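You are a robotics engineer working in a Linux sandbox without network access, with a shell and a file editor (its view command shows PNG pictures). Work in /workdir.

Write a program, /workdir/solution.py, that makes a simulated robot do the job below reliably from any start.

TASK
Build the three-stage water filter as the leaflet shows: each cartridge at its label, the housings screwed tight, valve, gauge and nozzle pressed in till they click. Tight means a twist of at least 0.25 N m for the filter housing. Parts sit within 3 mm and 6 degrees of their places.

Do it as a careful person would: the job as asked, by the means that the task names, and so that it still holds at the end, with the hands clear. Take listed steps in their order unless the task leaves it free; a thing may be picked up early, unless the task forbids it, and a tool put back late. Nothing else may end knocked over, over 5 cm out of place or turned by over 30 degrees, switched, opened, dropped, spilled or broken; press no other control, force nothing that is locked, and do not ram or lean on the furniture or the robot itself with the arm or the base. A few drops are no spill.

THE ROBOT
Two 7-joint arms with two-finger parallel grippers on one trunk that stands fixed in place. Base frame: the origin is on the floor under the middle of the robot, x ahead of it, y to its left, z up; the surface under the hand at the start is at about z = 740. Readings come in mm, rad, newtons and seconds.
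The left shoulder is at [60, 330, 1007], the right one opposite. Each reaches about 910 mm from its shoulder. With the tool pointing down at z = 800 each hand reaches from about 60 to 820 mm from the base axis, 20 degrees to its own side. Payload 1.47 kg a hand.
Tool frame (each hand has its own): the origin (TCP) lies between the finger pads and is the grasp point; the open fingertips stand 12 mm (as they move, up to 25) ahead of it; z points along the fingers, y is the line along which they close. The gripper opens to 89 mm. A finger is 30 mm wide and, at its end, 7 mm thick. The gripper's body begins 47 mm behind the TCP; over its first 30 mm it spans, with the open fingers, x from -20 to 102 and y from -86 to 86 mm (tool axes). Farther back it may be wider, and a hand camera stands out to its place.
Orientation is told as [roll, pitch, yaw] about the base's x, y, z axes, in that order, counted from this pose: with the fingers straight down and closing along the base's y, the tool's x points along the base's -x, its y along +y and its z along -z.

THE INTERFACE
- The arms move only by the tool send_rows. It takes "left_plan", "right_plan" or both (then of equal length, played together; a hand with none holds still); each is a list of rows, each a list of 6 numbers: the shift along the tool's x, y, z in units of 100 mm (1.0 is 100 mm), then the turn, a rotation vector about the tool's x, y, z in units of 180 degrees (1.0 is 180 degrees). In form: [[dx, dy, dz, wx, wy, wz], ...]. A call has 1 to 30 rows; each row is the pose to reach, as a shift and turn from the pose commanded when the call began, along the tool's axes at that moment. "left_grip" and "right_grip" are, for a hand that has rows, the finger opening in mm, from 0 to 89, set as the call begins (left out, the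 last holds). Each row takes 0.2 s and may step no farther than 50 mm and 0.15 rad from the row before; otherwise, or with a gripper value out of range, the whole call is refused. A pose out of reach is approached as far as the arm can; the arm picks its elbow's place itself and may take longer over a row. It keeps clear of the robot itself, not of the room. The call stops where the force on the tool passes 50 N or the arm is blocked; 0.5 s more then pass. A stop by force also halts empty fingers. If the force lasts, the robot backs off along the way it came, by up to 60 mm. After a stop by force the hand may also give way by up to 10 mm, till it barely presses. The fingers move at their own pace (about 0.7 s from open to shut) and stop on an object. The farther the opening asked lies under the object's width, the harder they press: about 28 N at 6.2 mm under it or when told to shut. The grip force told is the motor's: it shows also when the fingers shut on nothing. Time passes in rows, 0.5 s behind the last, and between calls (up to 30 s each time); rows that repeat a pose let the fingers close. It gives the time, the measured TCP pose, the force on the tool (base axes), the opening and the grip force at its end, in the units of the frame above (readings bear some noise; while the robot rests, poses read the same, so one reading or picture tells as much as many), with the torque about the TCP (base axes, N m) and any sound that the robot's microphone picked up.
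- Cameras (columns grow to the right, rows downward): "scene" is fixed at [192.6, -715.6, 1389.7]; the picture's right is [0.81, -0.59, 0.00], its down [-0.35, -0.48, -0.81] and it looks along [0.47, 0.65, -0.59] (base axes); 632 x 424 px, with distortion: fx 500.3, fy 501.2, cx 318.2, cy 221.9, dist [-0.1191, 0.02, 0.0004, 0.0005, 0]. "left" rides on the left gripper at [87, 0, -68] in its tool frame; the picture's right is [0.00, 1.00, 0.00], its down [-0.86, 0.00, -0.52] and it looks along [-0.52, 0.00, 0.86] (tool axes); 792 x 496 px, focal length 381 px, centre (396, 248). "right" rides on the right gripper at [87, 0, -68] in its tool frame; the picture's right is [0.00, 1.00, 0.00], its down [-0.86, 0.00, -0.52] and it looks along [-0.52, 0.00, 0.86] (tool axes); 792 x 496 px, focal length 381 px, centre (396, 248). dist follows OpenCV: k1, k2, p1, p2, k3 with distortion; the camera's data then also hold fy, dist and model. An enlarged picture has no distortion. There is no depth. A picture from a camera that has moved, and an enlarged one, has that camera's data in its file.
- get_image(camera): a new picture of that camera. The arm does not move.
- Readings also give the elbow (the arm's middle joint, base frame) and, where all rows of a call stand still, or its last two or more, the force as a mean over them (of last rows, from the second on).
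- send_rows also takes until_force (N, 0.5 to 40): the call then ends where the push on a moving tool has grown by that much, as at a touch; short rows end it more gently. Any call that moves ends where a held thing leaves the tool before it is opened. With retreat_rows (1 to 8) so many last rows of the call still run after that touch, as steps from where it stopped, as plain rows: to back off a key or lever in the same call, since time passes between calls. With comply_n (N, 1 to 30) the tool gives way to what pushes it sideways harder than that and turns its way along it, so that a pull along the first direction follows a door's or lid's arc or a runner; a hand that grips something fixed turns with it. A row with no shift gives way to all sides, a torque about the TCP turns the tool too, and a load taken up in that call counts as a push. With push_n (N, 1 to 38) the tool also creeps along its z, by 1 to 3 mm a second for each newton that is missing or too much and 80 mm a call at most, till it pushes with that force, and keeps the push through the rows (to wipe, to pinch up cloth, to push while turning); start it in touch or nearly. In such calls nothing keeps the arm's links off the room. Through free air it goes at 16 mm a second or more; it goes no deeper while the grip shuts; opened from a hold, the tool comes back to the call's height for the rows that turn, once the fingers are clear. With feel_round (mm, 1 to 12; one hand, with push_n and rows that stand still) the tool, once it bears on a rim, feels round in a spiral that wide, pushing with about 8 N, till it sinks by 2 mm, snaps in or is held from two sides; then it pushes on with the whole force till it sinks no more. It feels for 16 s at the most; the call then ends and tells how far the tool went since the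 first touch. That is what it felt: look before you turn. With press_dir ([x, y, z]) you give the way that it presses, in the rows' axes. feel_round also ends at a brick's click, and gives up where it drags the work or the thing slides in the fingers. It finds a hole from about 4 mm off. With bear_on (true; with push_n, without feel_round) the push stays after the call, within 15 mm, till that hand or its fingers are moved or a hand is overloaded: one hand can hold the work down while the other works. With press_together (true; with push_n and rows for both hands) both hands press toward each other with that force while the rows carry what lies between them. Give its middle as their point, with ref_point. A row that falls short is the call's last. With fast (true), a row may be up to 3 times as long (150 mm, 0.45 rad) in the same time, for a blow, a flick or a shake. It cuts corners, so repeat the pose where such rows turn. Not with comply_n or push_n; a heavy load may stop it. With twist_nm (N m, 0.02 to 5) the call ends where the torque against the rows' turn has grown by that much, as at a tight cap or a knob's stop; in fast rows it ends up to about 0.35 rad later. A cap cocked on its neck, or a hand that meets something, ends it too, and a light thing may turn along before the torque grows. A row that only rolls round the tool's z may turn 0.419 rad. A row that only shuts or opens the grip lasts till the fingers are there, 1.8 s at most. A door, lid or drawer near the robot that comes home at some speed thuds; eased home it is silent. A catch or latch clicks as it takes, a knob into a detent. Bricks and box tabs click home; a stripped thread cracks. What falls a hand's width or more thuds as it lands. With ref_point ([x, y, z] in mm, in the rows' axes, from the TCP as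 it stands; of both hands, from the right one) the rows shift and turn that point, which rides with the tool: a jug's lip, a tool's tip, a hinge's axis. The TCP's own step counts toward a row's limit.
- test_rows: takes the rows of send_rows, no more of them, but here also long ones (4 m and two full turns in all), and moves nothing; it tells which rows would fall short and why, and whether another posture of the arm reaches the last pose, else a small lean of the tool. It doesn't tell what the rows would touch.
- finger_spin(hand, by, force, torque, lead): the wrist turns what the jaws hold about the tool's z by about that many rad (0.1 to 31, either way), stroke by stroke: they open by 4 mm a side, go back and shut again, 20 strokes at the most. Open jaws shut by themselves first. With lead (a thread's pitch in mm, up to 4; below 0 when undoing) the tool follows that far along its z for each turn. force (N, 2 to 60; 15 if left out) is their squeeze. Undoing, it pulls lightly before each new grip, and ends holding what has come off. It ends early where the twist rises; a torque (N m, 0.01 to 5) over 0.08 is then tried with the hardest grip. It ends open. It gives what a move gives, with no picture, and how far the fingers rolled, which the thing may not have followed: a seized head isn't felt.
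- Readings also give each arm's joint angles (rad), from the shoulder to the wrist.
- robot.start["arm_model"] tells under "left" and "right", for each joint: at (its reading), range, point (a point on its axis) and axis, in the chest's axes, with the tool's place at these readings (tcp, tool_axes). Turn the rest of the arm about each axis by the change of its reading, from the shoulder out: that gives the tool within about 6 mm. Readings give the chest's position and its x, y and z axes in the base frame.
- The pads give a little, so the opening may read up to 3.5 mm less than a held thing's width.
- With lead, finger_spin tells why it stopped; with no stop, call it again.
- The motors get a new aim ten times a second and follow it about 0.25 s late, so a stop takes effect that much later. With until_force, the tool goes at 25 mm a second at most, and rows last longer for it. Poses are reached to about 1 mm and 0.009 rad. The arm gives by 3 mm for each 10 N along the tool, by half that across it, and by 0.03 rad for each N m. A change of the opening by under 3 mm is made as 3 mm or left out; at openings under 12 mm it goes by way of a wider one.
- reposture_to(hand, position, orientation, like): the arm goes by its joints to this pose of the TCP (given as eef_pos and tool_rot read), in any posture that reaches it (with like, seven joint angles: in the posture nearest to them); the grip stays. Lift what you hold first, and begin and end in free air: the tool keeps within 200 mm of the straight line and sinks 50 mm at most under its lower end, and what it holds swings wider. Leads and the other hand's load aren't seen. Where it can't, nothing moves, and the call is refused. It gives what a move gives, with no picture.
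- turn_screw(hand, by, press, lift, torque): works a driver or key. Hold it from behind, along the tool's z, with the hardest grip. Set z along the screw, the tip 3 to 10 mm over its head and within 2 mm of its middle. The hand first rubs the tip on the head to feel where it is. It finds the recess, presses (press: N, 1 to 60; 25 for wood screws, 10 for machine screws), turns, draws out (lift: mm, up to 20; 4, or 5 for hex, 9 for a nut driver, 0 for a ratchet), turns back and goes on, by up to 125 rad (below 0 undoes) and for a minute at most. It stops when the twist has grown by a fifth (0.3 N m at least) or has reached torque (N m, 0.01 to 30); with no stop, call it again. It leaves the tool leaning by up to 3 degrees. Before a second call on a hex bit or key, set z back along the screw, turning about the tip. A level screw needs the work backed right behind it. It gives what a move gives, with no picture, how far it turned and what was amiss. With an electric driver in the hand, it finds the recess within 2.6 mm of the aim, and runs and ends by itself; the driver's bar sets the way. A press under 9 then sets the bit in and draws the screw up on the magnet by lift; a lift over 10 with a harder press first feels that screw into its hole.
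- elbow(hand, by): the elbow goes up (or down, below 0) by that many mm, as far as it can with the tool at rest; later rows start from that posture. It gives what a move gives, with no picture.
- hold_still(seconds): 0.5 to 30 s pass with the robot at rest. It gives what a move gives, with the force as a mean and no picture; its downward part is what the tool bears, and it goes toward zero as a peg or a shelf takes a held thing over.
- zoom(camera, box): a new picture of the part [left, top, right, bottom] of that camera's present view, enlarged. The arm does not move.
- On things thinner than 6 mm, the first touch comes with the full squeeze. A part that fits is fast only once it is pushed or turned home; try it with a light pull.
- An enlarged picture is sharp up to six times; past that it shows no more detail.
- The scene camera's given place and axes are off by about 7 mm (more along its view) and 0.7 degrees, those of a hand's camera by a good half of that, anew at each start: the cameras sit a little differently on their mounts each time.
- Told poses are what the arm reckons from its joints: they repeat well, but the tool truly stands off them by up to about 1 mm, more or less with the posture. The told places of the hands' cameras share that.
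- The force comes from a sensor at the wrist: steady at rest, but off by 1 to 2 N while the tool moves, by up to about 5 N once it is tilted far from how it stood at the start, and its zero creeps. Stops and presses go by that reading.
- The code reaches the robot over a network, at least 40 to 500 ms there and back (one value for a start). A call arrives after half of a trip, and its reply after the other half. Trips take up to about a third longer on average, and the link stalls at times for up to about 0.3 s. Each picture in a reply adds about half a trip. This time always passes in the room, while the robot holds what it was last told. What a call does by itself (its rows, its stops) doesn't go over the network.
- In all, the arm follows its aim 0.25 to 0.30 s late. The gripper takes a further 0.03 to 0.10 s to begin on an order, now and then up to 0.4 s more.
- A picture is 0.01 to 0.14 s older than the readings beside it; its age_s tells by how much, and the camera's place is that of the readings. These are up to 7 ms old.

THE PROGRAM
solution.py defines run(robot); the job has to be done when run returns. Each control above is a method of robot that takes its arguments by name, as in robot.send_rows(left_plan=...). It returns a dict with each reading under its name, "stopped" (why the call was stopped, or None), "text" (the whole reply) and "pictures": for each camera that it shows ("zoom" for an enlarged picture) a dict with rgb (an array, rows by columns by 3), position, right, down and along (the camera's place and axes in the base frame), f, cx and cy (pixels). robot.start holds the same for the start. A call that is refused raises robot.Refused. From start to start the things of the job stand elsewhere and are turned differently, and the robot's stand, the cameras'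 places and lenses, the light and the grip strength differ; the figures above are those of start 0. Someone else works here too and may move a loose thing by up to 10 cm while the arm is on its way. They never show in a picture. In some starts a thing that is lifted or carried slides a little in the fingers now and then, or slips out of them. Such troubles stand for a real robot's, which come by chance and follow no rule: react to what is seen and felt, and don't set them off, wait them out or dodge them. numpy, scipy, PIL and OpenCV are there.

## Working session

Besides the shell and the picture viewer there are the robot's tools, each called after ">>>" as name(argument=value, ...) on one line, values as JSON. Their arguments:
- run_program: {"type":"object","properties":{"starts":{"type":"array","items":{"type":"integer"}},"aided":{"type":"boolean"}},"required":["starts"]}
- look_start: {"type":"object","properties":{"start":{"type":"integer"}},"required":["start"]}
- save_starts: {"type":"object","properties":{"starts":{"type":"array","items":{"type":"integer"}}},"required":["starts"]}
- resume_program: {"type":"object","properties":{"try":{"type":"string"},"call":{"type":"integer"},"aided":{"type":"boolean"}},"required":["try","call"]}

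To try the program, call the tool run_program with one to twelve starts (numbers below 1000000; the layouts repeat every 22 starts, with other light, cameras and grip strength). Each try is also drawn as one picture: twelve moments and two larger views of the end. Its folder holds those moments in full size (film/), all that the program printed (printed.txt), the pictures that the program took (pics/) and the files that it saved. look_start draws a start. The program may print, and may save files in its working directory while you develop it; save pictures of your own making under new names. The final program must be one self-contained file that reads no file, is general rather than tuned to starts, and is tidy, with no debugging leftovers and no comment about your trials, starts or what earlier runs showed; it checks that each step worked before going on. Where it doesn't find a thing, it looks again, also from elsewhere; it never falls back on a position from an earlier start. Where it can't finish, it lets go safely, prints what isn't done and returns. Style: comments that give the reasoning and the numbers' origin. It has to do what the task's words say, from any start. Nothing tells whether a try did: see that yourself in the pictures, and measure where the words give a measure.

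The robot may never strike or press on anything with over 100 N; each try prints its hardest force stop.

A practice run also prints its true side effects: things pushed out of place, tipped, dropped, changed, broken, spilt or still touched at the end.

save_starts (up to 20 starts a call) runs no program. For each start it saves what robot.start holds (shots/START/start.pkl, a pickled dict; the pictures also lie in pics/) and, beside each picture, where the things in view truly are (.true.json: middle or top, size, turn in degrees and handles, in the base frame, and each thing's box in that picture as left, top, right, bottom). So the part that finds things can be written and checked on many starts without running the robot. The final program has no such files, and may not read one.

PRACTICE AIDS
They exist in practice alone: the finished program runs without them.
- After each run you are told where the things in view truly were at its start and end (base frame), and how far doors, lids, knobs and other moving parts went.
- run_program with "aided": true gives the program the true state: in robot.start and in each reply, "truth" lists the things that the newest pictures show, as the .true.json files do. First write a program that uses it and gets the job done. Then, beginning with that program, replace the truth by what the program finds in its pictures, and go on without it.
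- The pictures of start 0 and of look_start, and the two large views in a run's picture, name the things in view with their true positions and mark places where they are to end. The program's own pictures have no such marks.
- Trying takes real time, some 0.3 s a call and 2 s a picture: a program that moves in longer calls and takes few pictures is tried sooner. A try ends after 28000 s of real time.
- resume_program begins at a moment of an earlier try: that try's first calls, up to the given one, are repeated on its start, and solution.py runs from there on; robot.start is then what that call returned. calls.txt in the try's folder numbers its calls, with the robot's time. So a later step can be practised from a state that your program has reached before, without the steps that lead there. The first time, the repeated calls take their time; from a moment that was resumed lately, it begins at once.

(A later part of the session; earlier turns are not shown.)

```bash
cd /workdir; wc -c src/*.py; cat src/p1_geom.py src/p2_models.py
```

```text
  9516 src/p1_geom.py
 12473 src/p2_models.py
  5513 src/p3_kin.py
 24429 src/p4_vision.py
  8575 src/p5_arm.py
 23281 src/p6_plan.py
 51339 src/p7_job.py
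135126 total
"""Builds the three-stage water filter in the order of its leaflet: seal rings, core tubes, cartridges,
housings, and then valve, gauge and nozzle.

The hands' cameras find all things by matching models of their shapes with the pictures. Each part is
gripped so that it can be stood upright, is measured in the fingers, and is lowered by feel. Housings
are turned till they are tight, fittings are pressed till they click. Each step is checked by sight or
touch; after a slip, or when a thing has been moved, the robot looks again and does the step anew.
"""

import collections
import contextlib
import functools
import heapq
import itertools
import math
import re
import warnings

import cv2
import numpy as np
from scipy.ndimage import grey_dilation
from scipy.spatial.transform import Rotation

# ---------------------------------------------------------------------------
# Poses. A pose is a 4 x 4 matrix; lengths are in mm, angles in rad.
# ---------------------------------------------------------------------------

UP = np.array([0.0, 0.0, 1.0])
rad = math.radians


def pose(rotation=None, position=(0, 0, 0)):
    result = np.eye(4)
    if rotation is not None:
        result[:3, :3] = rotation
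    result[:3, 3] = position
    return result


def shift(x=0.0, y=0.0, z=0.0):
    return pose(None, (x, y, z))


def turn(x=0.0, y=0.0, z=0.0):
    """The pose that turns by the rotation vector (x, y, z)."""
    return pose(Rotation.from_rotvec((x, y, z)).as_matrix())


def inverse(p):
    return pose(p[:3, :3].T, -p[:3, :3].T @ p[:3, 3])


def apply(p, points):
    return np.asarray(points) @ p[:3, :3].T + p[:3, 3]


def unit(v):
    return v / np.maximum(np.linalg.norm(v, axis=-1, keepdims=True), 1e-9)


def rotation_vector(p):
    return Rotation.from_matrix(p[:3, :3]).as_rotvec()


def wrap(angle):
    return (angle + math.pi) % (2 * math.pi) - math.pi


def yaw_of(p):
    return math.atan2(p[1, 0], p[0, 0])


def tilt_of(p):
    """How far the z axis of a pose leans from the vertical."""
    return math.acos(np.clip(p[2, 2], -1, 1))


def along(origin, z_axis):
    """Some pose whose z axis is the given one."""
    z = unit(np.asarray(z_axis, float))
    x = unit(np.cross((0, 1, 0) if abs(z[1]) < 0.9 else (1, 0, 0), z))
    return pose(np.column_stack([x, np.cross(z, x), z]), origin)


# ---------------------------------------------------------------------------
# Solids. Each can tell its edges as seen from a point, which lines of sight it
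# blocks, and how far points are from it. The same models thus serve for finding
# things in pictures and for keeping the arms off them.
# ---------------------------------------------------------------------------

NO_EDGE = np.zeros((0, 3)), np.zeros((0, 3))
SKIN = 0.2  # solids shrink by this for sight tests, or they would hide their own edges


def slab(start, direction, low, high):
    """The stretch of start + t * direction that lies between low and high."""
    direction = np.where(np.abs(direction) < 1e-9, 1e-9, direction)
    a, b = (low - start) / direction, (high - start) / direction
    return np.minimum(a, b), np.maximum(a, b)


def spread(low, high, step):
    """The middles of equal cells, about `step` wide, between low and high."""
    count = max(1, round((high - low) / step))
    return low + (np.arange(count) + 0.5) * (high - low) / count


def line_points(a, b, step):
    count = max(1, int(np.linalg.norm(b - a) / step))
    share = (np.arange(count)[:, None] + 0.5) / count
    return a + share * (b - a), np.tile(unit(b - a), (count, 1))


class Rod:
    """A cylinder or cone from a to b, maybe with a bore, or with lines round it at some distances
    from a. Smooth joints show no rims."""

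    def __init__(self, a, b, radius, end_radius=None, bore=0.0, colour=None, clear=False, rims=True, lines=()):
        a, b = (np.array((0, 0, e) if np.isscalar(e) else e, float) for e in (a, b))
        self.frame = along(a, b - a)
        self.back = inverse(self.frame)
        self.length = np.linalg.norm(b - a)
        self.radii = (radius, radius if end_radius is None else end_radius)
        self.bore, self.colour, self.clear = bore, colour, clear
        self.rims = [(z, r) for z, outer in zip((0, self.length), self.radii) for r in (outer, bore) if r and rims]
        self.lines = [(z, radius) for z in lines]
        self.hull = apply(self.frame, [(r * math.cos(a), r * math.sin(a), z) for z, r in zip((0, self.length), self.radii)
                                       for a in spread(0, 2 * math.pi, 0.3)])

    def edges(self, eye, step):
        eye = apply(self.back, eye)
        pieces = [NO_EDGE]
        distinct = math.hypot(*eye[:2]) / np.linalg.norm(eye) > step / 4  # seen from afar and aslant, lines run together
        for z, r in self.rims + self.lines * int(distinct):
            angles = np.linspace(0, 2 * math.pi, max(8, int(2 * math.pi * r / step)), False)
            c, s = np.cos(angles), np.sin(angles)
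            pieces.append((np.column_stack([r * c, r * s, z + 0 * c]), np.column_stack([-s, c, 0 * c])))
        # The two flanks lie where the lines of sight just touch the mantle.
        r0, r1 = self.radii
        touch = (r0 + (r1 - r0) * eye[2] / self.length) / max(math.hypot(*eye[:2]), 1e-6)
        if abs(touch) < 1:
            for side in (-1, 1):
                angle = math.atan2(eye[1], eye[0]) + side * math.acos(touch)
                out = np.array([math.cos(angle), math.sin(angle), 0])
                pieces.append(line_points(r0 * out, r1 * out + self.length * UP, step))
        points, tangents = (np.vstack(p) for p in zip(*pieces))
        return apply(self.frame, points), tangents @ self.frame[:3, :3].T

    def skin(self, step):
        """Points spread over the mantle and both ends."""
        outer = max(self.radii)
        rings = [(np.interp(z, (0, self.length), self.radii), z) for z in spread(0, self.length, step)]
        rings += [(r, z) for r in spread(self.bore, outer, step) for z in (0, self.length)]
        return apply(self.frame, [(r * math.cos(a), r * math.sin(a), z) for r, z in rings
                                  for a in spread(0, 2 * math.pi, step / r)])

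    def hides(self, points, eye):
        start = apply(self.back, points)
        ray = apply(self.back, eye) - start
        a = np.maximum((ray[:, :2] ** 2).sum(1), 1e-9)
        nearest = -(start[:, :2] * ray[:, :2]).sum(1) / a
        miss = (start[:, :2] ** 2).sum(1) - a * nearest ** 2

        def within(radius):
            half = np.sqrt(np.maximum(radius ** 2 - miss, 0) / a)
            return nearest - half, nearest + half

        enter, leave = slab(start[:, 2], ray[:, 2], SKIN, self.length - SKIN)
        first, last = within(min(self.radii) - SKIN)
        enter, leave = np.maximum(np.maximum(enter, first), 0), np.minimum(np.minimum(leave, last), 1)
        hidden = enter < leave
        if self.bore:
            first, last = within(self.bore + SKIN)
            hidden &= (enter < first) | (leave > last)
        return hidden

    def distance(self, points):
        local = apply(self.back, points)
        radial = np.hypot(local[..., 0], local[..., 1]) - max(self.radii)
        axial = np.abs(local[..., 2] - self.length / 2) - self.length / 2
        return (np.hypot(np.maximum(radial, 0), np.maximum(axial, 0))
                + np.minimum(np.maximum(radial, axial), 0))


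class Block:
    """A box between two corners, given in the axes of `frame`."""

    def __init__(self, low, high, colour=None, frame=np.eye(4)):
        low, high = np.array(low, float), np.array(high, float)
        self.frame = frame @ shift(*(low + high) / 2)
        self.back = inverse(self.frame)
        self.half = np.abs(high - low) / 2
        self.colour, self.clear = colour, False
        self.hull = self.edges(None, 4)[0]

    def edges(self, eye, step):
        pieces = []
        for axis, sign_a, sign_b in itertools.product(range(3), (-1, 1), (-1, 1)):
            if self.half[axis] > 1:
                pieces.append(line_points(*(np.roll((end, sign_a, sign_b), axis) * self.half
                                            for end in (-1, 1)), step))
        points, tangents = (np.vstack(p) for p in zip(*pieces))
        return apply(self.frame, points), tangents @ self.frame[:3, :3].T

    def skin(self, step):
        points = []
        for axis in range(3):
            lines = [(-h, h) if i == axis else spread(-h, h, step) for i, h in enumerate(self.half)]
            points += itertools.product(*lines)
        return apply(self.frame, points)

    def hides(self, points, eye):
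        start = apply(self.back, points)
        enter, leave = slab(start, apply(self.back, eye) - start, SKIN - self.half, self.half - SKIN)
        return (np.maximum(enter.max(1), 0) < np.minimum(leave.min(1), 1)) & (self.half.min() > SKIN)

    def distance(self, points):
        excess = np.abs(apply(self.back, points)) - self.half
        return np.linalg.norm(np.maximum(excess, 0), axis=-1) + np.minimum(excess.max(-1), 0)


def hidden_by(solids, points, eye):
    hidden = np.zeros(len(points), bool)
    for solid in solids:
        if not solid.clear:
            hidden |= solid.hides(points, eye)
    return hidden


def visible_edges(solids, eye, step):
    """Points on the edges that are seen from `eye`, and their directions."""
    points, tangents = (np.vstack(p) for p in zip(*(s.edges(eye, step) for s in solids)))
    seen = ~hidden_by(solids, points, eye)
    return points[seen], tangents[seen]


# ---------------------------------------------------------------------------
# The things of the job, with sizes measured in calibrated pictures. A part's z
# axis points up once it is fitted, and its origin is then its lowest point.
# ---------------------------------------------------------------------------

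TABLE = 740.0


class Kind:
    """The shape of a thing, and the ways in which it can rest on a level top.

    `telling` are the colours by which it is looked for. A rest is a pose on the plane
    z = 0 and the turn about the vertical after which it looks the same (0: any turn).
    `holds` are the heights on its axis at which it may be gripped, the best first.
    `spots` name the points at which a colour shows that is not that of a whole solid.
    """

    def __init__(self, name, solids, telling, rests, holds=(), **spots):
        self.name, self.solids, self.telling, self.rests, self.holds = name, solids, telling, rests, holds
        self.spots = spots
        self.reversible = any(period == math.pi for _, period in rests)  # both ends are alike
        self.one_sided = any(period and rest[2, 2] > 0.9 for rest, period in rests)  # its turn about its axis shows
        self.fine = np.vstack([s.skin(2 if holds else 4) for s in solids])  # to judge grips by
        self.on_table = [(rest, period) for rest, period in rests if apply(rest, self.fine)[:, 2].min() < 1]
        self.top = self.fine[:, 2].max()
        self.middle = (self.fine.min(0) + self.fine.max(0)) / 2
        self.radius = np.linalg.norm(self.fine - self.middle, axis=1).max() + 2
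        skins = [s.skin(np.clip(self.radius / 12, 2.5, 10)) for s in solids]
        self.skin = np.vstack(skins)
        self.colours = np.concatenate([[s.colour or ""] * len(p) for s, p in zip(solids, skins)])

    def propped(self):
        """Rough poses in which a fallen part may lean on other things, or lie on top of them."""
        if self.radius > 60:
            return []
        flat = self.top < 10
        tilts = (20, 45, 70) if flat else (30, 55, 72) if self.reversible else (55, 72, 108, 125)
        leaning = [turn(y=rad(tilt)) @ turn(z=roll) for tilt in tilts for roll in ((1.6, -1.6) if self.one_sided else (0,))]
        level = [rest for rest, _ in self.rests[:2]]
        poses = [(where, 0) for where in leaning] + [(where, height) for where in level for height in (4, 22, 30, 44)]
        poses += [(where, 30) for where in leaning if flat or abs(where[2, 2]) < 0.4]
        return [shift(*-apply(where, self.middle)[:2], height - apply(where, self.fine)[:, 2].min()) @ where for where, height in poses]

    def marks(self, where):
        """For each telling colour, some of the points at which it shows."""
        return {colour: apply(where, points) for colour, points in self.own_marks(*np.round(4 * where[2, :3])).items()}

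    @functools.lru_cache(None)
    def own_marks(self, *up):
        """Faces that look upward count if there are any, as the others lie in shade. "Busy" stands
        for sharp contrasts, which show all over a small thing."""
        above, below = (np.min([s.distance(self.skin + lift * unit(np.array(up))) for s in self.solids if not s.clear], 0)
                        for lift in (1.5, -1.5))
        for counted in ((above > 0.7) & (below < -0.7), True):
            marks = {colour: self.skin if colour == "busy" else self.skin[counted & (self.colours == colour)]
                     for colour in self.telling}
            marks = {colour: np.random.default_rng(0).permutation(points)[:40]
                     for colour, points in {**marks, **self.spots}.items() if len(points) > 5}
            if marks:
                break
        return marks


class Thing:
    """One thing of some kind, where it is believed to be."""

    def __init__(self, kind, where):
        self.kind, self.pose = kind, where
        self.fitted = False
        self.doubted = False  # it seemed gone once

    @property
    def middle(self):
        return apply(self.pose, self.kind.middle)

    @property
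    def skin(self):
        return apply(self.pose, self.kind.skin)

    def hides(self, points, eye):
        rays = unit(points - eye)
        if not (np.linalg.norm(np.cross(rays, self.middle - eye), axis=1) < self.kind.radius).any():
            return np.zeros(len(points), bool)
        back = inverse(self.pose)
        return hidden_by(self.kind.solids, apply(back, points), apply(back, eye))

    def distance(self, points):
        local = apply(inverse(self.pose), points)
        return np.min([s.distance(local) for s in self.kind.solids], axis=0)


def standing(period=0.0, height=0.0):
    return shift(z=height), period


def lying(radius, centre, roll=0.0, period=2 * math.pi):
    """On its side; at roll 0 the thing's x axis points down."""
    return shift(z=radius) @ turn(y=math.pi / 2) @ turn(z=roll) @ shift(z=-centre), period


def peg(x, y, low, high, radius, **options):
    return Rod((x, y, low), (x, y, high), radius, **options)


# The manifold's x axis runs from IN to OUT, and its labels lie toward -y.
DECK, BOSS_TOP, PORT_TOP = 30.0, 44.0, 46.0
BOSSES = (-88.0, 0.0, 88.0)
VALVE_PORT, GAUGE_PORT, NOZZLE_PORT = (-168.0, -28.0), (-168.0, 32.0), (168.0, 0.0)
LABELS = [Block((x - 33, -54, DECK), (x + 33, -36, DECK)) for x in BOSSES]
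TITLE = Block((-77, -59, 7), (77, -59, 21))  # white print on its side, which could pass for a small part
MANIFOLD = Kind(
    "manifold",
    [Block((-198, -59, 0), (198, 59, DECK), "blue"), *LABELS,
     *(peg(x, 0, DECK, BOSS_TOP, 21.7, bore=6.8, colour="blue") for x in BOSSES),
     *(peg(x, y, DECK, PORT_TOP, 11, bore=bore, colour="white")
       for (x, y), bore in ((VALVE_PORT, 5.2), (GAUGE_PORT, 4.2), (NOZZLE_PORT, 6.2))),
     *(Block((end * 198, -14, 0), (end * 222, 14, 3)) for end in (-1, 1))],
    ("blue", "white"), [standing(2 * math.pi)])

# The leaflet leans back by 30 degrees over its foot plate. It is told by its six blue drawings.
BOARD = shift(y=-93, z=4) @ turn(x=rad(60))
DRAWINGS = [(-131, 42), (0, 59), (134, 64), (-127, 199), (0, 170), (140, 170)]
LEAFLET = Kind(
    "leaflet", [Block((-210, 0, -3), (210, 300, 0), frame=BOARD), Block((-210, -93, 0), (210, 96, 4))],
    (), [standing(2 * math.pi)],
    blue=apply(BOARD, [(x + dx, y, 0) for x, y in DRAWINGS for dx in (-35, 0, 35)]))

# The holder and the two blocks lie along their z axes, so that they are gripped like rods.
POSTS, POST_TOP, PEG_TOP, PEG_RADIUS = (-90.0, 0.0, 90.0), 18.0, 21.0, 21.0
HOLDER = Kind(
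    "seal holder",
    [Block((-125, -30, 0), (125, 30, 6), "wood"),
     *(peg(x, 0, 6, POST_TOP, 25.5, colour="wood") for x in POSTS),
     *(peg(x, 0, POST_TOP, PEG_TOP, PEG_RADIUS, colour="wood") for x in POSTS)],
    ("wood",), [standing(math.pi)])
TUBE_BLOCK = Kind(
    "tube block", [Block((-15, -24, -74), (15, 24, 74), "wood")],
    ("wood",), [lying(15, 0, period=math.pi)], holds=(0, -25, 25, -55, 55))
FITTING_BLOCK = Kind(
    "fitting block", [Block((-11, -24, -89), (11, 24, 89), "wood")],
    ("wood",), [lying(11, 0, period=math.pi)], holds=(0, -30, 30, -55, 55, -75, 75))

RING_BORE, RING_RADIUS, RING_HEIGHT = 23.1, 28.0, 4.0
RING = Kind("seal ring", [Rod(0, RING_HEIGHT, RING_RADIUS, bore=RING_BORE, colour="red")],
            ("red",), [standing(height=POST_TOP), standing()])
# The tube's grey goes from black to brighter than the table with the light, so it is told by its nine slots.
TUBE = Kind("core tube", [Rod(0, 88, 6.4, bore=5, lines=[z + side for z in range(20, 69, 6) for side in (-0.8, 0.8)])],
            (), [lying(6.4, 44, period=math.pi), standing()], holds=(78, 64, 44), slotted=[(0, 0, z) for z in range(21, 68, 2)])
CARTRIDGES = {
    colour: Kind(name, [Rod(low, high, radius, bore=7.3, colour=colour, rims=radius == 19)
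                        for low, high, radius in ((0, 5, 19), (5, 67, 18.3), (67, 72, 19))],
                 (colour, "busy") if colour == "dark" else (colour,), [standing(), lying(19, 36, period=math.pi)], holds=(58, 46, 34))
    for colour, name in (("white", "sediment cartridge"), ("dark", "carbon cartridge"),
                         ("orange", "resin cartridge"))}
HOUSING = Kind(
    "filter housing",
    [Rod(0, 14, 27, bore=22.7, colour="blue"), Rod(14, 87, 25.9, clear=True, rims=False),
     Rod(87, 94, 25.9, 21, clear=True, rims=False)],
    ("blue",), [lying(27, 47), standing(), (shift(z=94) @ turn(x=math.pi), 0.0)], holds=(62, 48, 74, 34))

# The fittings' stems go 14 mm into a port or into the block, whose holes end 8 mm over the table.
STEM, IN_BLOCK = 14.0, 8.0


def barrel(low, high, radius, colour=None):
    """A turned piece of a fitting, with a chamfer of a fifth of its radius at each end."""
    cut = radius / 5
    return [Rod(low, low + cut, radius - cut, radius, colour=colour), Rod(high - cut, high, radius, radius - cut, colour=colour),
            Rod(low + cut, high - cut, radius, colour=colour, rims=False)]


VALVE = Kind(
    "inlet valve",
    [*barrel(0, 17, 5, "white"), *barrel(STEM, 54, 9.5, "white"), *barrel(52, 64, 6),
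     Rod((9, 0, 34), (12.6, 0, 34), 5), Block((12.6, -3.3, 21.3), (16.7, 3.3, 46.7), "red")],
    ("white", "red"),
    [*(lying(9.5, 34, rad(roll)) for roll in (72, -72, 130, -130, 180)), standing(2 * math.pi, IN_BLOCK)],
    holds=(38, 46, 30, 20))
LEVER = np.array([(x, 0, 46) for x in (13.5, 14.5, 15.5)])  # its upper end
NEEDLE = apply(turn(z=rad(-135)), [(x, 0, 44) for x in range(4, 13)])  # it rests on the dial's zero
GAUGE = Kind(
    "pressure gauge",
    [*barrel(0, 16, 4), Rod(STEM + 0.5, 26.4, 7, colour="brass"), Rod(26.4, 43, 18.8, colour="dark"), Rod(43.9, 44.2, 17.4, colour="white")],
    ("dark", "white", "brass", "busy"),
    [lying(19, 35), standing(), standing(height=IN_BLOCK), (shift(z=44) @ turn(x=math.pi), 0.0)],
    holds=(42, 36))
SPOUT = [(0, 0, 48), (0, 0, 68), (3.3, 0, 74), (10, 0, 77), (19, 0, 77), (24.5, 0, 74.5), (26, 0, 70), (26, 0, 64.5)]
NOZZLE = Kind(
    "outlet nozzle",
    [*barrel(0, 17, 6), *barrel(STEM, 48, 9.5),
     *(Rod(a, b, 3.8, rims=False) for a, b in zip(SPOUT, SPOUT[1:]))],
    (),
    [lying(9.5, 34, rad(78)), lying(9.5, 34, rad(-78)), standing(2 * math.pi, IN_BLOCK)],
    holds=(33, 40, 26, 18), gleam=[(0, 0, z) for z in range(3, 68, 5)] + SPOUT[1:] * 2)

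# The places that hold parts ready: for a kind, what holds it, and its poses in that thing's frame.
SEATS = {TUBE: (TUBE_BLOCK, [shift(9, 0, z) @ turn(y=-math.pi / 2) for z in (-50, 0, 50)])}


# ---------------------------------------------------------------------------
# The hand, in the tool frame. Each finger rides on a 55 mm parallel link, so its
# tip moves ahead as it closes.
# ---------------------------------------------------------------------------

WIDEST = 89.0
PAD = 15.0  # half the width of a finger
CAMERA = shift(86.5, 0, -67.7) @ turn(y=-rad(31.2))  # z is its line of sight


def link_angle(opening):
    return math.asin((35.5 - (WIDEST - opening) / 2) / 55)


def fingertip(opening):
    """How far the fingertips stand ahead of the TCP."""
    return 55 * math.cos(link_angle(opening)) - 30


@functools.lru_cache(None)
def fingers(opening):
    tip, swing = fingertip(opening), link_angle(WIDEST) - link_angle(opening)
    elbow = np.array([35, -91]) + np.array([46, 17]) * math.cos(swing) + np.array([-17, 46]) * math.sin(swing)
    solids = []
    for side in (-1, 1):
        pad, joint = side * opening / 2, (0, side * elbow[0], elbow[1])
        knuckle, link = (pad + side * 11, tip - 46), (0, pad + side * 26, tip - 61)
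        solids += [Block((-PAD - 1, pad, tip - 44), (PAD + 1, pad + side * 7, tip)),
                   Block((-12, pad + side * 7, tip - 40), (12, pad + side * 13, tip - 11)),
                   Rod((-14, *knuckle), (14, *knuckle), 8), Rod((0, *knuckle), link, 9),
                   Rod(link, joint, 7), Rod(joint, (0, side * 35, -91), 7)]
    return solids


# The end and the far side of each open pad, as they stand out against the table in the hand's own camera.
PADS = Kind("pads", [Block((x0, y, z0), (x1, y, z1)) for y in (-WIDEST / 2, WIDEST / 2)
                     for x0, z0, x1, z1 in ((-11, 10.6, 11, 10.6), (-14.8, -20, -14.8, 7))], (), [])
PALM = [Block((-25, -52, -95), (25, 52, -48)), Block((-36, -50, -150), (36, 50, -95)),
        Block((-58, -15, -125), (-33, 15, -86)), Rod(-270, -150, 42),
        Rod((35, 0, -128), (85, 0, -95), 8), Block((-14, -14, -26), (14, 14, 0), frame=CAMERA)]
```

```bash
cd /workdir; sed -n 1,470p src/p7_job.py
```

```text
# ---------------------------------------------------------------------------
# Keeping track of the things, and getting about among them.
# ---------------------------------------------------------------------------

# What there is to find. Those things come first that hide or hold others.
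STANDS = [HOLDER, FITTING_BLOCK, TUBE_BLOCK]
STOCK = [LEAFLET, *STANDS, *[RING] * 3, *CARTRIDGES.values(), *[HOUSING] * 3, VALVE, GAUGE, NOZZLE, *[TUBE] * 3]
IN_REACH = (150, -1050), (1150, 1050)
OVER_LEAFLET = 1020.0  # the leaflet is the tallest thing; its top stands at 1004
SURE, DOUBTFUL = 0.2, 0.12  # things have a merit of 0.25 to 0.7 where they are, and near 0 elsewhere


def viewpoint(eye, yaw, lean):
    """The tool pose that puts its camera at `eye`. At a lean of 31 degrees that looks straight down."""
    attitude = turn(z=rad(yaw)) @ pose(TOOL_DOWN) @ turn(y=rad(lean))
    return shift(*eye) @ attitude @ shift(*-CAMERA[:3, 3])


def backed(stance):
    return stance.tool @ shift(z=-stance.back)


class Bench:
    """The table with what is known to be on it, and the two arms."""

    def __init__(self, robot):
        self.arms = [Arm(robot, "left"), Arm(robot, "right")]
        self.things = []
        self.room = Room(self.arms, self.things, OVER_LEAFLET)
        self.manifold = self.table = None
        self.slid = {kind: np.zeros(3) for kind in STANDS}  # how far the hands have moved these
        self.refuted = []  # things that have turned out not to be where they were taken to be
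        self.stance = None  # the latest that a hand has made for
        self.asides = itertools.cycle((70, -70, 0))  # each look over the table is from a little elsewhere

    def all_of(self, kind):
        return [thing for thing in self.things if thing.kind is kind]

    def forget(self, thing):
        self.things.remove(thing)
        self.refuted.append(thing)

    def clicks(self):
        return sum(arm.clicks for arm in self.arms)

    # --- getting about ---

    def go(self, arm, tool, joints=None):
        """Takes an arm to a pose: straight if that is near, else up, across and down."""
        (joints,), _ = arm.chain.solve(tool, joints)
        if not self.room.straight(arm, tool, joints):
            self.rise(arm)
            for stop in self.room.route(arm, self.room.clear_above(arm, tool, joints)[1]):
                arm.swing(stop)
        arm.line(tool)

    def rise(self, arm):
        arm.ascend((self.room.clear_above(arm, arm.aim, arm.joints)[0] - arm.aim)[2, 3])

    def park(self, *arms):
        for arm in arms:
            if apart(arm.pose, parking(arm)) > 20:
                self.go(arm, parking(arm))

    def use(self, arm):
        """Only one arm at a time is over the table."""
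        self.park(*(other for other in self.arms if other is not arm))

    def hover(self, stance, height=HOVER):
        arm, self.stance = stance.arm, stance
        self.use(arm)
        arm.grip(stance.opening)
        self.go(arm, raised(backed(stance), height), stance.joints)

    def withdraw(self, stance):
        """Lets go of what the hand holds, and leaves it by the planned way."""
        arm = stance.arm
        arm.load = None
        arm.grip(stance.opening)
        if stance.back:
            arm.line(arm.aim @ shift(z=-stance.back), 8)
        arm.ascend(HOVER, 10)

    # --- looking ---

    def pictures_from(self, arm, tools):
        """Pictures from those of some poses that an arm can take safely."""
        views = []
        for tool in tools:
            joints, good = arm.chain.solve(tool)
            if good[0] and (self.room.clearance(arm, tool, joints)[:, 0] > (AMPLE - 5, -5)).all():
                self.use(arm)
                try:
                    self.go(arm, tool)
                except Refusal:
                    continue
                if not arm.load and arm.opening < WIDEST - 5:
                    arm.grip(WIDEST)
                views.append(arm.picture())
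        return views

    def overview(self, aside=0.0):
        """Eight pictures from 460 mm above the table, which show each place in reach at least twice."""
        return [view for arm in self.arms for view in self.pictures_from(arm, [
            viewpoint((x - abs(aside), arm.side * y + aside, 1200), 180, 31)
            for x, y in ((480, 560), (780, 520), (780, 170), (480, 170))])]

    def look_round(self, arm, spot, distance, count):
        """Pictures of a spot, from sides that differ as much as the arm allows."""
        tools = [viewpoint(spot, yaw, lean) @ CAMERA @ shift(z=-distance) @ inverse(CAMERA)
                 for lean in (45, 0, 60, 20) for yaw in range(180, 540, 30)]
        joints, good = arm.chain.solve(tools)
        good &= (self.room.clearance(arm, tools, joints).T > (AMPLE - 5, -5)).all(1)
        tools, chosen = [tool for tool, fine in zip(tools, good) if fine], []
        while tools and len(chosen) < count:
            chosen.append(max(tools, key=lambda tool: min((apart(tool @ CAMERA, other @ CAMERA) for other in chosen), default=0)))
        return self.pictures_from(arm, sorted(chosen, key=lambda tool: wrap(yaw_of(tool))))

    def look_down(self, spot, distance):
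        """A picture from straight over a spot, from the working arm if that gets there."""
        tools = [viewpoint(spot + distance * UP, yaw, 31) for yaw in range(0, 360, 30)]
        for arm in sorted(self.arms, key=lambda arm: arm is not self.working_arm()):
            for i in np.argsort(np.abs(arm.chain.solve(tools)[0] - arm.joints).sum(1)):
                for view in self.pictures_from(arm, [tools[i]]):
                    return view
        raise Trouble("no camera gets over its goal")

    def working_arm(self):
        return max(self.arms, key=lambda arm: apart(arm.pose, parking(arm)))

    def nearest_arm(self, spot):
        return min(self.arms, key=lambda arm: np.linalg.norm(arm.chain.shoulder - spot))

    def survey(self):
        """Finds the manifold, calibrates both cameras on it, and then finds all the rest."""
        for arm in self.arms:
            arm.mounting = np.eye(4)
            arm.ascend(max(0, OVER_LEAFLET + 90 - arm.pose[2, 3]))
        views, self.room.cruise = [], OVER_LEAFLET
        for aside in (0, 70, -70):
            self.things.clear()
            views = views[-8:] + self.overview(aside)
            self.table = Plan(views, [], *IN_REACH).table()
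            for kind in (MANIFOLD, LEAFLET):
                worth, thing = Plan(views, self.things, *IN_REACH).search(kind, self.table)
                self.things += [thing] if worth > DOUBTFUL else []
            if len(self.things) == 2:
                break
        else:
            raise Trouble("the manifold and the leaflet are not to be seen")
        self.manifold, leaflet = self.things
        self.manifold.fitted, self.room.cruise = True, CRUISE
        middle = apply(self.manifold.pose, (0, 0, DECK))
        close = [view for arm in self.arms[::-1] for view in self.look_round(arm, middle + (0, 50 * arm.side, 0), 270, 4)]
        calibrate(self.arms, self.manifold, views + close)
        if merit(self.manifold, close, ()) < SURE:
            raise Trouble("the views of the manifold do not agree")
        self.things.remove(leaflet)  # it is found anew, now that the cameras are known
        self.take_stock(views, *IN_REACH)
        for _ in range(2):
            if self.missing():
                self.take_stock(self.overview(next(self.asides)), *IN_REACH)
        return close

    def missing(self):
        return list((collections.Counter(STOCK) - collections.Counter(thing.kind for thing in self.things)).elements())

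    def take_stock(self, views, low, high, fallen=False):
        """Forgets the things that new pictures show to be gone, and looks for all that are missing.
        A poor match is looked at from nearer by."""
        for thing in list(self.things):
            inside = (low < thing.middle[:2]).all() and (thing.middle[:2] < high).all()
            if inside and not thing.fitted and self.gone(thing, views):
                self.forget(thing)
        for kind in self.missing():
            worth, thing = Plan(views, self.things, low, high, self.refuted).search(kind, self.table, fallen)
            if DOUBTFUL / 2 < worth < 1.4 * SURE:
                views = views + self.look_round(self.nearest_arm(thing.middle), thing.middle, 260, 3)
                worth, thing = Plan(views, self.things, low, high, self.refuted).search(kind, self.table, fallen)
            if worth > SURE:
                self.things.append(thing)

    def gone(self, thing, views, doubt=3.0):
        """Whether pictures show that a thing is not where it was. If it is there, its pose is refined."""
        others = [other for other in self.things if other is not thing]
        some = thing.skin[::len(thing.kind.skin) // 30]
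        views = best_views(thing, [view for view in views if view.sees(some, others).mean() > 0.4], others) if views else []
        if not views:
            return False
        guesses = [Thing(thing.kind, thing.pose)]
        if thing.kind is NOZZLE and abs(thing.pose[2, 2]) < 0.3:  # from afar, a shadow may have passed for its thin spout
            guesses.append(Thing(NOZZLE, thing.pose @ turn(z=2 * math.atan2(*thing.pose[2, 1::-1]))))
        for guess in guesses:
            fit(guess, views, others, (doubt, doubt, 0, 0, 0, doubt / max(thing.kind.radius, 40)))
        worth = [merit(guess, views, others) - 0.04 * i for i, guess in enumerate(guesses)]
        if max(worth) < DOUBTFUL:
            return True
        thing.pose = guesses[np.argmax(worth)].pose
        return False

    def search_near(self, spot):
        """Looks for what is missing: round a spot first, and then all over the table."""
        spot = np.array([*spot[:2], TABLE])
        self.take_stock(self.look_round(self.nearest_arm(spot), spot, 360, 4), spot[:2] - 260, spot[:2] + 260, True)
        if self.missing():
            self.take_stock(self.overview(next(self.asides)), *IN_REACH, True)


# ---------------------------------------------------------------------------
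# Handling single things.
# ---------------------------------------------------------------------------

# The way of a fingertip that cocks a ring: its distance from the peg's axis, and its height. It comes
# down beside the ring, slides up the post below it, goes in over the peg, and lets the ring down.
COCKING = [(34, 80), (34, 45), (34, 13), (25, 13.5), (24.6, 15.3), (24.3, 17), (24, 19), (23, 21), (21.5, 22),
           (19.5, 22.7), (19.5, 22.7), (22, 23.5), (25, 25), (28, 26), (31, 28)]
COCKING_OPENING = 66  # the other finger stays clear of the ring


class Hands(Bench):
    """Picking things up and setting them down."""

    def picks(self, thing, anyhow=False):
        """The ways to take a part so that it can be fitted, or else to take a thing anyhow."""
        if thing.kind is not RING:
            return self.room.picks(itertools.chain(rod_grips(thing) if thing.kind not in STANDS else (),
                                                   loose_grips(thing) if anyhow else ()))
        peg, side, spare = self.peg_under(thing), self.raised_side(thing), 0
        sides = [(0, spin[:3, 0]) for spin in ROUND[::2]] if side is None else [(0, side)]
        if self.needs_cocking(thing):  # best where it overhangs most, and the hand can roll
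            sides = [(ramp((peg - thing.middle) @ side, 0.5, 2) + min(self.cocking_ways(thing, side, ring_attitude(side)))[0], side)
                     for _, side in sides]
            spare = RING_RADIUS  # for that the tool goes over the ring's middle
        return self.room.picks(ring_grips(thing, sides, TABLE if peg is None else peg[2]), spare)

    def holder_of(self, ring):
        return next((holder for holder in self.all_of(HOLDER) if holder.distance(ring.middle) < 8), None)

    def riders(self, stand):
        """The parts that lie on a stand or stick in it."""
        return [thing for thing in self.things if thing is not stand
                and (self.holder_of(thing) is stand if thing.kind is RING else stand.distance(thing.skin).min() < -4)]

    def peg_under(self, ring):
        """The top of the holder's post or the manifold's boss that a ring lies on, if any."""
        pegs = [apply(holder.pose, (x, 0, PEG_TOP)) for holder in self.all_of(HOLDER) for x in POSTS]
        pegs += [apply(self.manifold.pose, (x, 0, BOSS_TOP)) for x in BOSSES]
        return next((peg for peg in pegs if np.linalg.norm(peg - ring.middle) < 22), None)

    def raised_side(self, ring):
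        """The side at which a ring stands up, if it does. Round a peg it can lie flat only within 2.1 mm
        of the middle; riding on the peg, it is farther off by 0.8 mm for each degree of its tilt."""
        peg, slope = self.peg_under(ring), -ring.pose[:3, 2] * (1, 1, 0)
        evidence = 30 * slope if peg is None else 45 * slope + (peg - ring.middle) * (1, 1, 0)
        return unit(evidence) if np.linalg.norm(evidence) > 4 else None

    def needs_cocking(self, thing):
        return thing.kind is RING and self.holder_of(thing) and self.raised_side(thing) is None

    def cocking_ways(self, ring, side, attitude):
        """The tool's ways for cocking a ring, each with its cost. Rolled outward, the pad gets under
        the ring's overhang like a ramp; upright, it lifts by friction alone."""
        foot, room = self.peg_under(ring) - PEG_TOP * UP, self.room.without(self.holder_of(ring))
        points, needs = probe(COCKING_OPENING)
        for roll in (20, 10, 0):
            hand = turn(*rad(roll) * np.cross(UP, side)) @ ring_tool(np.zeros(3), side, attitude, COCKING_OPENING)
            way = [shift(*foot + reach * side + height * UP) @ hand for reach, height in COCKING]
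            cramped = room.gaps(np.array([apply(tool, points) for tool in way]), needs, ring)[0].min() < 0
            yield (20 - roll) / 15 + 3 * cramped, way

    def come_to(self, thing, plan):
        """Hovers over a thing, ready to grip it. It or a neighbour may have been moved since they were
        last seen. One picture can mislead in the hand's shadow, so it only calls for a closer look."""
        for _ in range(3):
            move = plan()
            if not move:
                raise Trouble(f"there is no way to move the {thing.kind.name}")
            self.hover(move.pick)
            view, before = move.pick.arm.picture(), thing.pose
            for other in [other for other in self.things if not other.fitted and other.distance(thing.middle) < 150]:
                if self.gone(other, [view]) and not other.doubted:
                    other.doubted = True
                    raise Mishap(f"the {other.kind.name} seems not to be where it was")
            tool = thing.pose @ inverse(before) @ move.pick.tool
            if apart(tool, move.pick.tool) < 3 and twisted(tool, move.pick.tool) < 0.3:
                return move._replace(pick=move.pick._replace(tool=tool))
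        raise Trouble(f"the {thing.kind.name} does not keep still")

    def reach_in(self, stance):
        """Goes from the hover to the grip, stopping at any touch."""
        arm = stance.arm
        arm.line(raised(backed(stance), arm.aim[2, 3] - backed(stance)[2, 3]))
        for tool in (backed(stance), stance.tool) if stance.back else (stance.tool,):
            if arm.touch(tool, 5, 2.5) and apart(arm.pose, tool) > 2.5:
                raise Trouble("the fingers met something on their way")
        arm.settle(stance.tool)

    @staticmethod
    def close_on(arm, thing, held, least, most):
        """Shuts the fingers, which have to stop between two openings. If they miss a wide thing, they go no
        farther than that, or they might hit its neighbours."""
        for opening in (least - 2, 0) if least > 30 else (0,):
            arm.grip(opening)
            if not least < arm.opening < most:
                there = thing.fitted and arm.opening > opening + 1.5
                raise Trouble(f"the fingers did not close on the {thing.kind.name}", None if there else thing)
        arm.load, arm.held = thing, held

    def grasp(self, thing, plan):
        """Takes hold of a thing as `plan` says, and returns that move."""
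        move = self.come_to(thing, plan)
        arm = move.pick.arm
        if thing.kind is RING:
            for attempt in itertools.count():
                if not self.needs_cocking(thing):
                    break
                if attempt == 3:
                    raise Trouble("the seal ring does not come up")
                self.cock(thing, move.pick, 1.2 * attempt)
                move = self.come_to(thing, plan)
                arm = move.pick.arm
            self.reach_in(move.pick)
            # The ring is 4 mm high, so the fingertips have to be right down; yet they must not drag.
            if arm.touch(raised(arm.aim, -7), 2, 0.6):
                arm.follow([raised(arm.aim, 0.5)])
            self.close_on(arm, thing, inverse(arm.pose) @ thing.pose, 2.5, 16)
        else:
            # The pads' give hides up to 3.5 mm, and a part may roll to a narrower side.
            self.reach_in(move.pick)
            self.close_on(arm, thing, move.grip.held, 5 if move.grip.swing else max(5, move.grip.width - 10), move.grip.width + 6)
        return move

    def take(self, thing, plan):
        """Picks a thing up, and returns the arm."""
        arm = self.grasp(thing, plan).pick.arm
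        if arm.touch(raised(arm.aim, 30), 14, 3):
            raise Trouble(f"the {thing.kind.name} is stuck")
        return arm

    def slides(self, stand):
        """The poses to which a stand can be slid. It has to end within 5 cm of its place; 36 mm leave
        some room for the nudges that it gets when its parts are taken."""
        room = Room(self.arms, [thing for thing in self.things if thing not in self.riders(stand)])
        for spin in ROUND[::2]:
            way = [shift(*share * (36 * spin[:3, 0] - self.slid[stand.kind])) @ stand.pose for share in (0.3, 0.6, 1)]
            if room.free(stand, way):
                yield way[-1]

    def slide(self, stand, plan):
        """Slides a block or the holder along the table: what is not lifted can't be dropped."""
        move = self.grasp(stand, plan)
        arm, before, riders = move.pick.arm, stand.middle, self.riders(stand)
        arm.touch(raised(move.put.tool, arm.aim[2, 3] + 0.5 - move.put.tool[2, 3]), 10, 3)
        way = (stand.middle - before) * (1, 1, 0)
        self.slid[stand.kind] += way
        for rider in riders:
            rider.pose = shift(*way) @ rider.pose
        self.withdraw(move.put)
        stand.pose = raised(stand.pose, before[2] - stand.middle[2])
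        self.gone(stand, [arm.picture()], 5)

    def rake(self, thing):
        """Draws a part out of a corner in which no grip is to be had. Where it then lies has to be seen."""
        stance, way = self.room.rake(thing)
        if not stance:
            raise Trouble(f"no hand gets at the {thing.kind.name}")
        arm = stance.arm
        self.hover(stance)
        arm.touch(backed(stance), 3, 2.5)
        arm.touch(stance.tool, 3)
        if not arm.touch(raised(arm.aim, -9), 3) or thing.distance(apply(arm.pose, probe(0)[0])).min() > 3:
            arm.line(raised(arm.aim, 1.5))  # they are behind it, and must not scrape along the ground
        arm.touch(shift(*way) @ arm.aim, 12, 2.5)
        arm.ascend(HOVER, 10)
        thing.pose = shift(*way) @ thing.pose
        raise Trouble(f"the {thing.kind.name} had to be raked out of a corner", thing)

    def cock(self, ring, stance, further):
        """A ring lies too close round its peg for a finger to get inside. So one finger pushes its
        wall inward and upward, till that side rides on top of the peg. Where that has failed, it goes
        in `further`; at worst the holder slides that little bit."""
        arm = stance.arm
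        side = unit(stance.tool[:3, 1] * (1, 1, 0))
        side *= np.sign(side @ (stance.tool[:3, 3] - ring.middle))
        ways = list(self.cocking_ways(ring, side, pose(stance.tool[:3, :3])))
        way = next((way for _, way in sorted(ways) if arm.chain.solve(way, stance.joints)[1].all()), ways[-1][1])
        arm.grip(COCKING_OPENING)
        arm.line(way[0])
        self.reach_in(stance._replace(tool=way[2], back=0))
        arm.line(way[3], 3)
        arm.follow([shift(*-further * side) @ tool for tool in way[4:]])
        arm.line(way[0], 12)
        view = arm.picture()
        self.gone(self.holder_of(ring), [view], 4)
        ring.pose = shift(*self.peg_under(ring) - 4 * side - 1.5 * UP) @ turn(*rad(4) * np.cross(side, UP))
        fit(ring, [view], self.things, (4, 4, 1, 0.04, 0.04, 0))

    def measure_load(self, arm, view, felt=False):
        """Finds how a part really sits in the fingers. They keep it in their middle plane, but in
        that plane it may have slid or swung. These look much alike, unless the height of its end has
        just been `felt`. A ring may tip about the line along which it is held.
        Each guess is a slide, a doubt, and a handicap for how unlikely it is."""
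        thing, axis = arm.load, arm.load.pose[:3, 2]
        if thing.kind is RING:
            frame = arm.pose @ shift(z=fingertip(arm.opening))
            guesses = [(0, (1.5, 1, 1, 0.08, 0.04, 0), 0), (0, (4, 1.5, 3, 0.3, 0.15, 0), 0.06)]
        else:
            sideways = unit(np.cross(arm.pose[:3, 1], axis))
            pads = apply(arm.pose, (0, 0, fingertip(arm.opening) - PAD))
            frame = pose(np.column_stack([sideways, np.cross(axis, sideways), axis]),
                         thing.pose[:3, 3] + axis * (axis @ (pads - thing.pose[:3, 3])))
            spin = thing.kind.one_sided
            firm, loose = (0.8, 0.6, 1.2, 0.008, 0.02, 0.2 * spin), (2.5, 0.6, 2.5, 0.008, 0.1, 0.3 * spin)
            guesses = [(slide, firm, 0.03 * bool(slide)) for slide in range(-18, 7, 3)]
            guesses += [(slide, loose, 0.14) for slide in range(-15, 6, 5)]
            if felt:
                guesses = [(0, np.multiply(loose, (1, 1, 0.2, 1, 1, 1)), 0)]
        others = [other for other in self.things if other is not thing]
        usual, tried = len(support(thing, [view], others)), []
        for slide, doubt, handicap in guesses:
            guess = Thing(thing.kind, shift(*slide * axis) @ thing.pose)
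            fit(guess, [view], others, doubt, frame)
            # Summed, not averaged: a guess that explains more of the part's length is the better one.
            tried.append(((support(guess, [view], others) - 0.3).sum() - handicap * usual, guess.pose))
        thing.pose = max(tried, key=lambda entry: entry[0])[1]
        arm.held = inverse(arm.pose) @ thing.pose

    @staticmethod
    def present_grip(arm):
        """The grip by which the load is aimed. A ring counts as lying flat at the height of the
        fingertips, as it falls flat when it is let go."""
        if arm.load.kind is not RING:
            return Grip(0, arm.pose, arm.held, arm.opening + 1)
        tips = apply(arm.pose, [(x, 0, fingertip(arm.opening)) for x in (-PAD, PAD)])[:, 2].min()
        return Grip(0, arm.pose, inverse(arm.pose) @ shift(*arm.load.middle[:2], tips), 6)

    def put(self, arm, goals, rise=HOVER):
        """The stance in which an arm's load gets to one of some poses."""
        self.stance = self.room.put(arm, arm.load, self.present_grip(arm), goals, rise)
        if not self.stance:
            raise Trouble(f"the {arm.load.kind.name} is held so that it can't be set down")
        return self.stance

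    def table_poses(self, thing):
        """Groups of poses in which a thing could rest on the free table, with room all round for a
        hand. Its present attitude comes first, and the places that both arms reach best."""
        spots = np.array([(x, y, TABLE + 10.0) for x in range(340, 700, 20) for y in range(-400, 401, 20)
                          if cv2.pointPolygonTest(self.table, (x, y), True) > 60])
        room = np.min([other.distance(spots) for other in self.things if other is not thing], 0)
        costs, chosen = 3 * ramp(room, 130, 50) + np.hypot(spots[:, 0] - 460, spots[:, 1] / 1.5) / 150, []
        for i in np.argsort(costs):
            if room[i] > 55 and all(np.linalg.norm(spots[i] - spot) > 110 for spot in chosen):
                chosen.append(spots[i])
        rests = [rest for rest, _ in thing.kind.on_table if rest[2, 2] > -0.5]
        if thing.kind is RING:
            rests = [shift(z=3)]
        elif abs(thing.pose[2, 2]) < 0.25:
            rests.insert(0, shift(*-thing.middle[:2], -apply(thing.pose, thing.kind.fine)[:, 2].min()) @ thing.pose)
        for rest, spot in itertools.product(rests, chosen[:3]):
            yield [shift(*spot[:2], TABLE) @ spin @ rest for spin in ROUND[::2]]

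    def set_down(self, arm, goals):
        """Sets the load down gently on the table, and sees where it has come to rest."""
        thing, stance = arm.load, self.put(arm, goals)
        self.go(arm, raised(stance.tool, 40), stance.joints)
        arm.touch(raised(arm.aim, TABLE - 8 - thing.skin[:, 2].min()), 3)
        arm.follow([raised(arm.aim, 0.5)])
        thing.pose = arm.pose @ self.present_grip(arm).held
```

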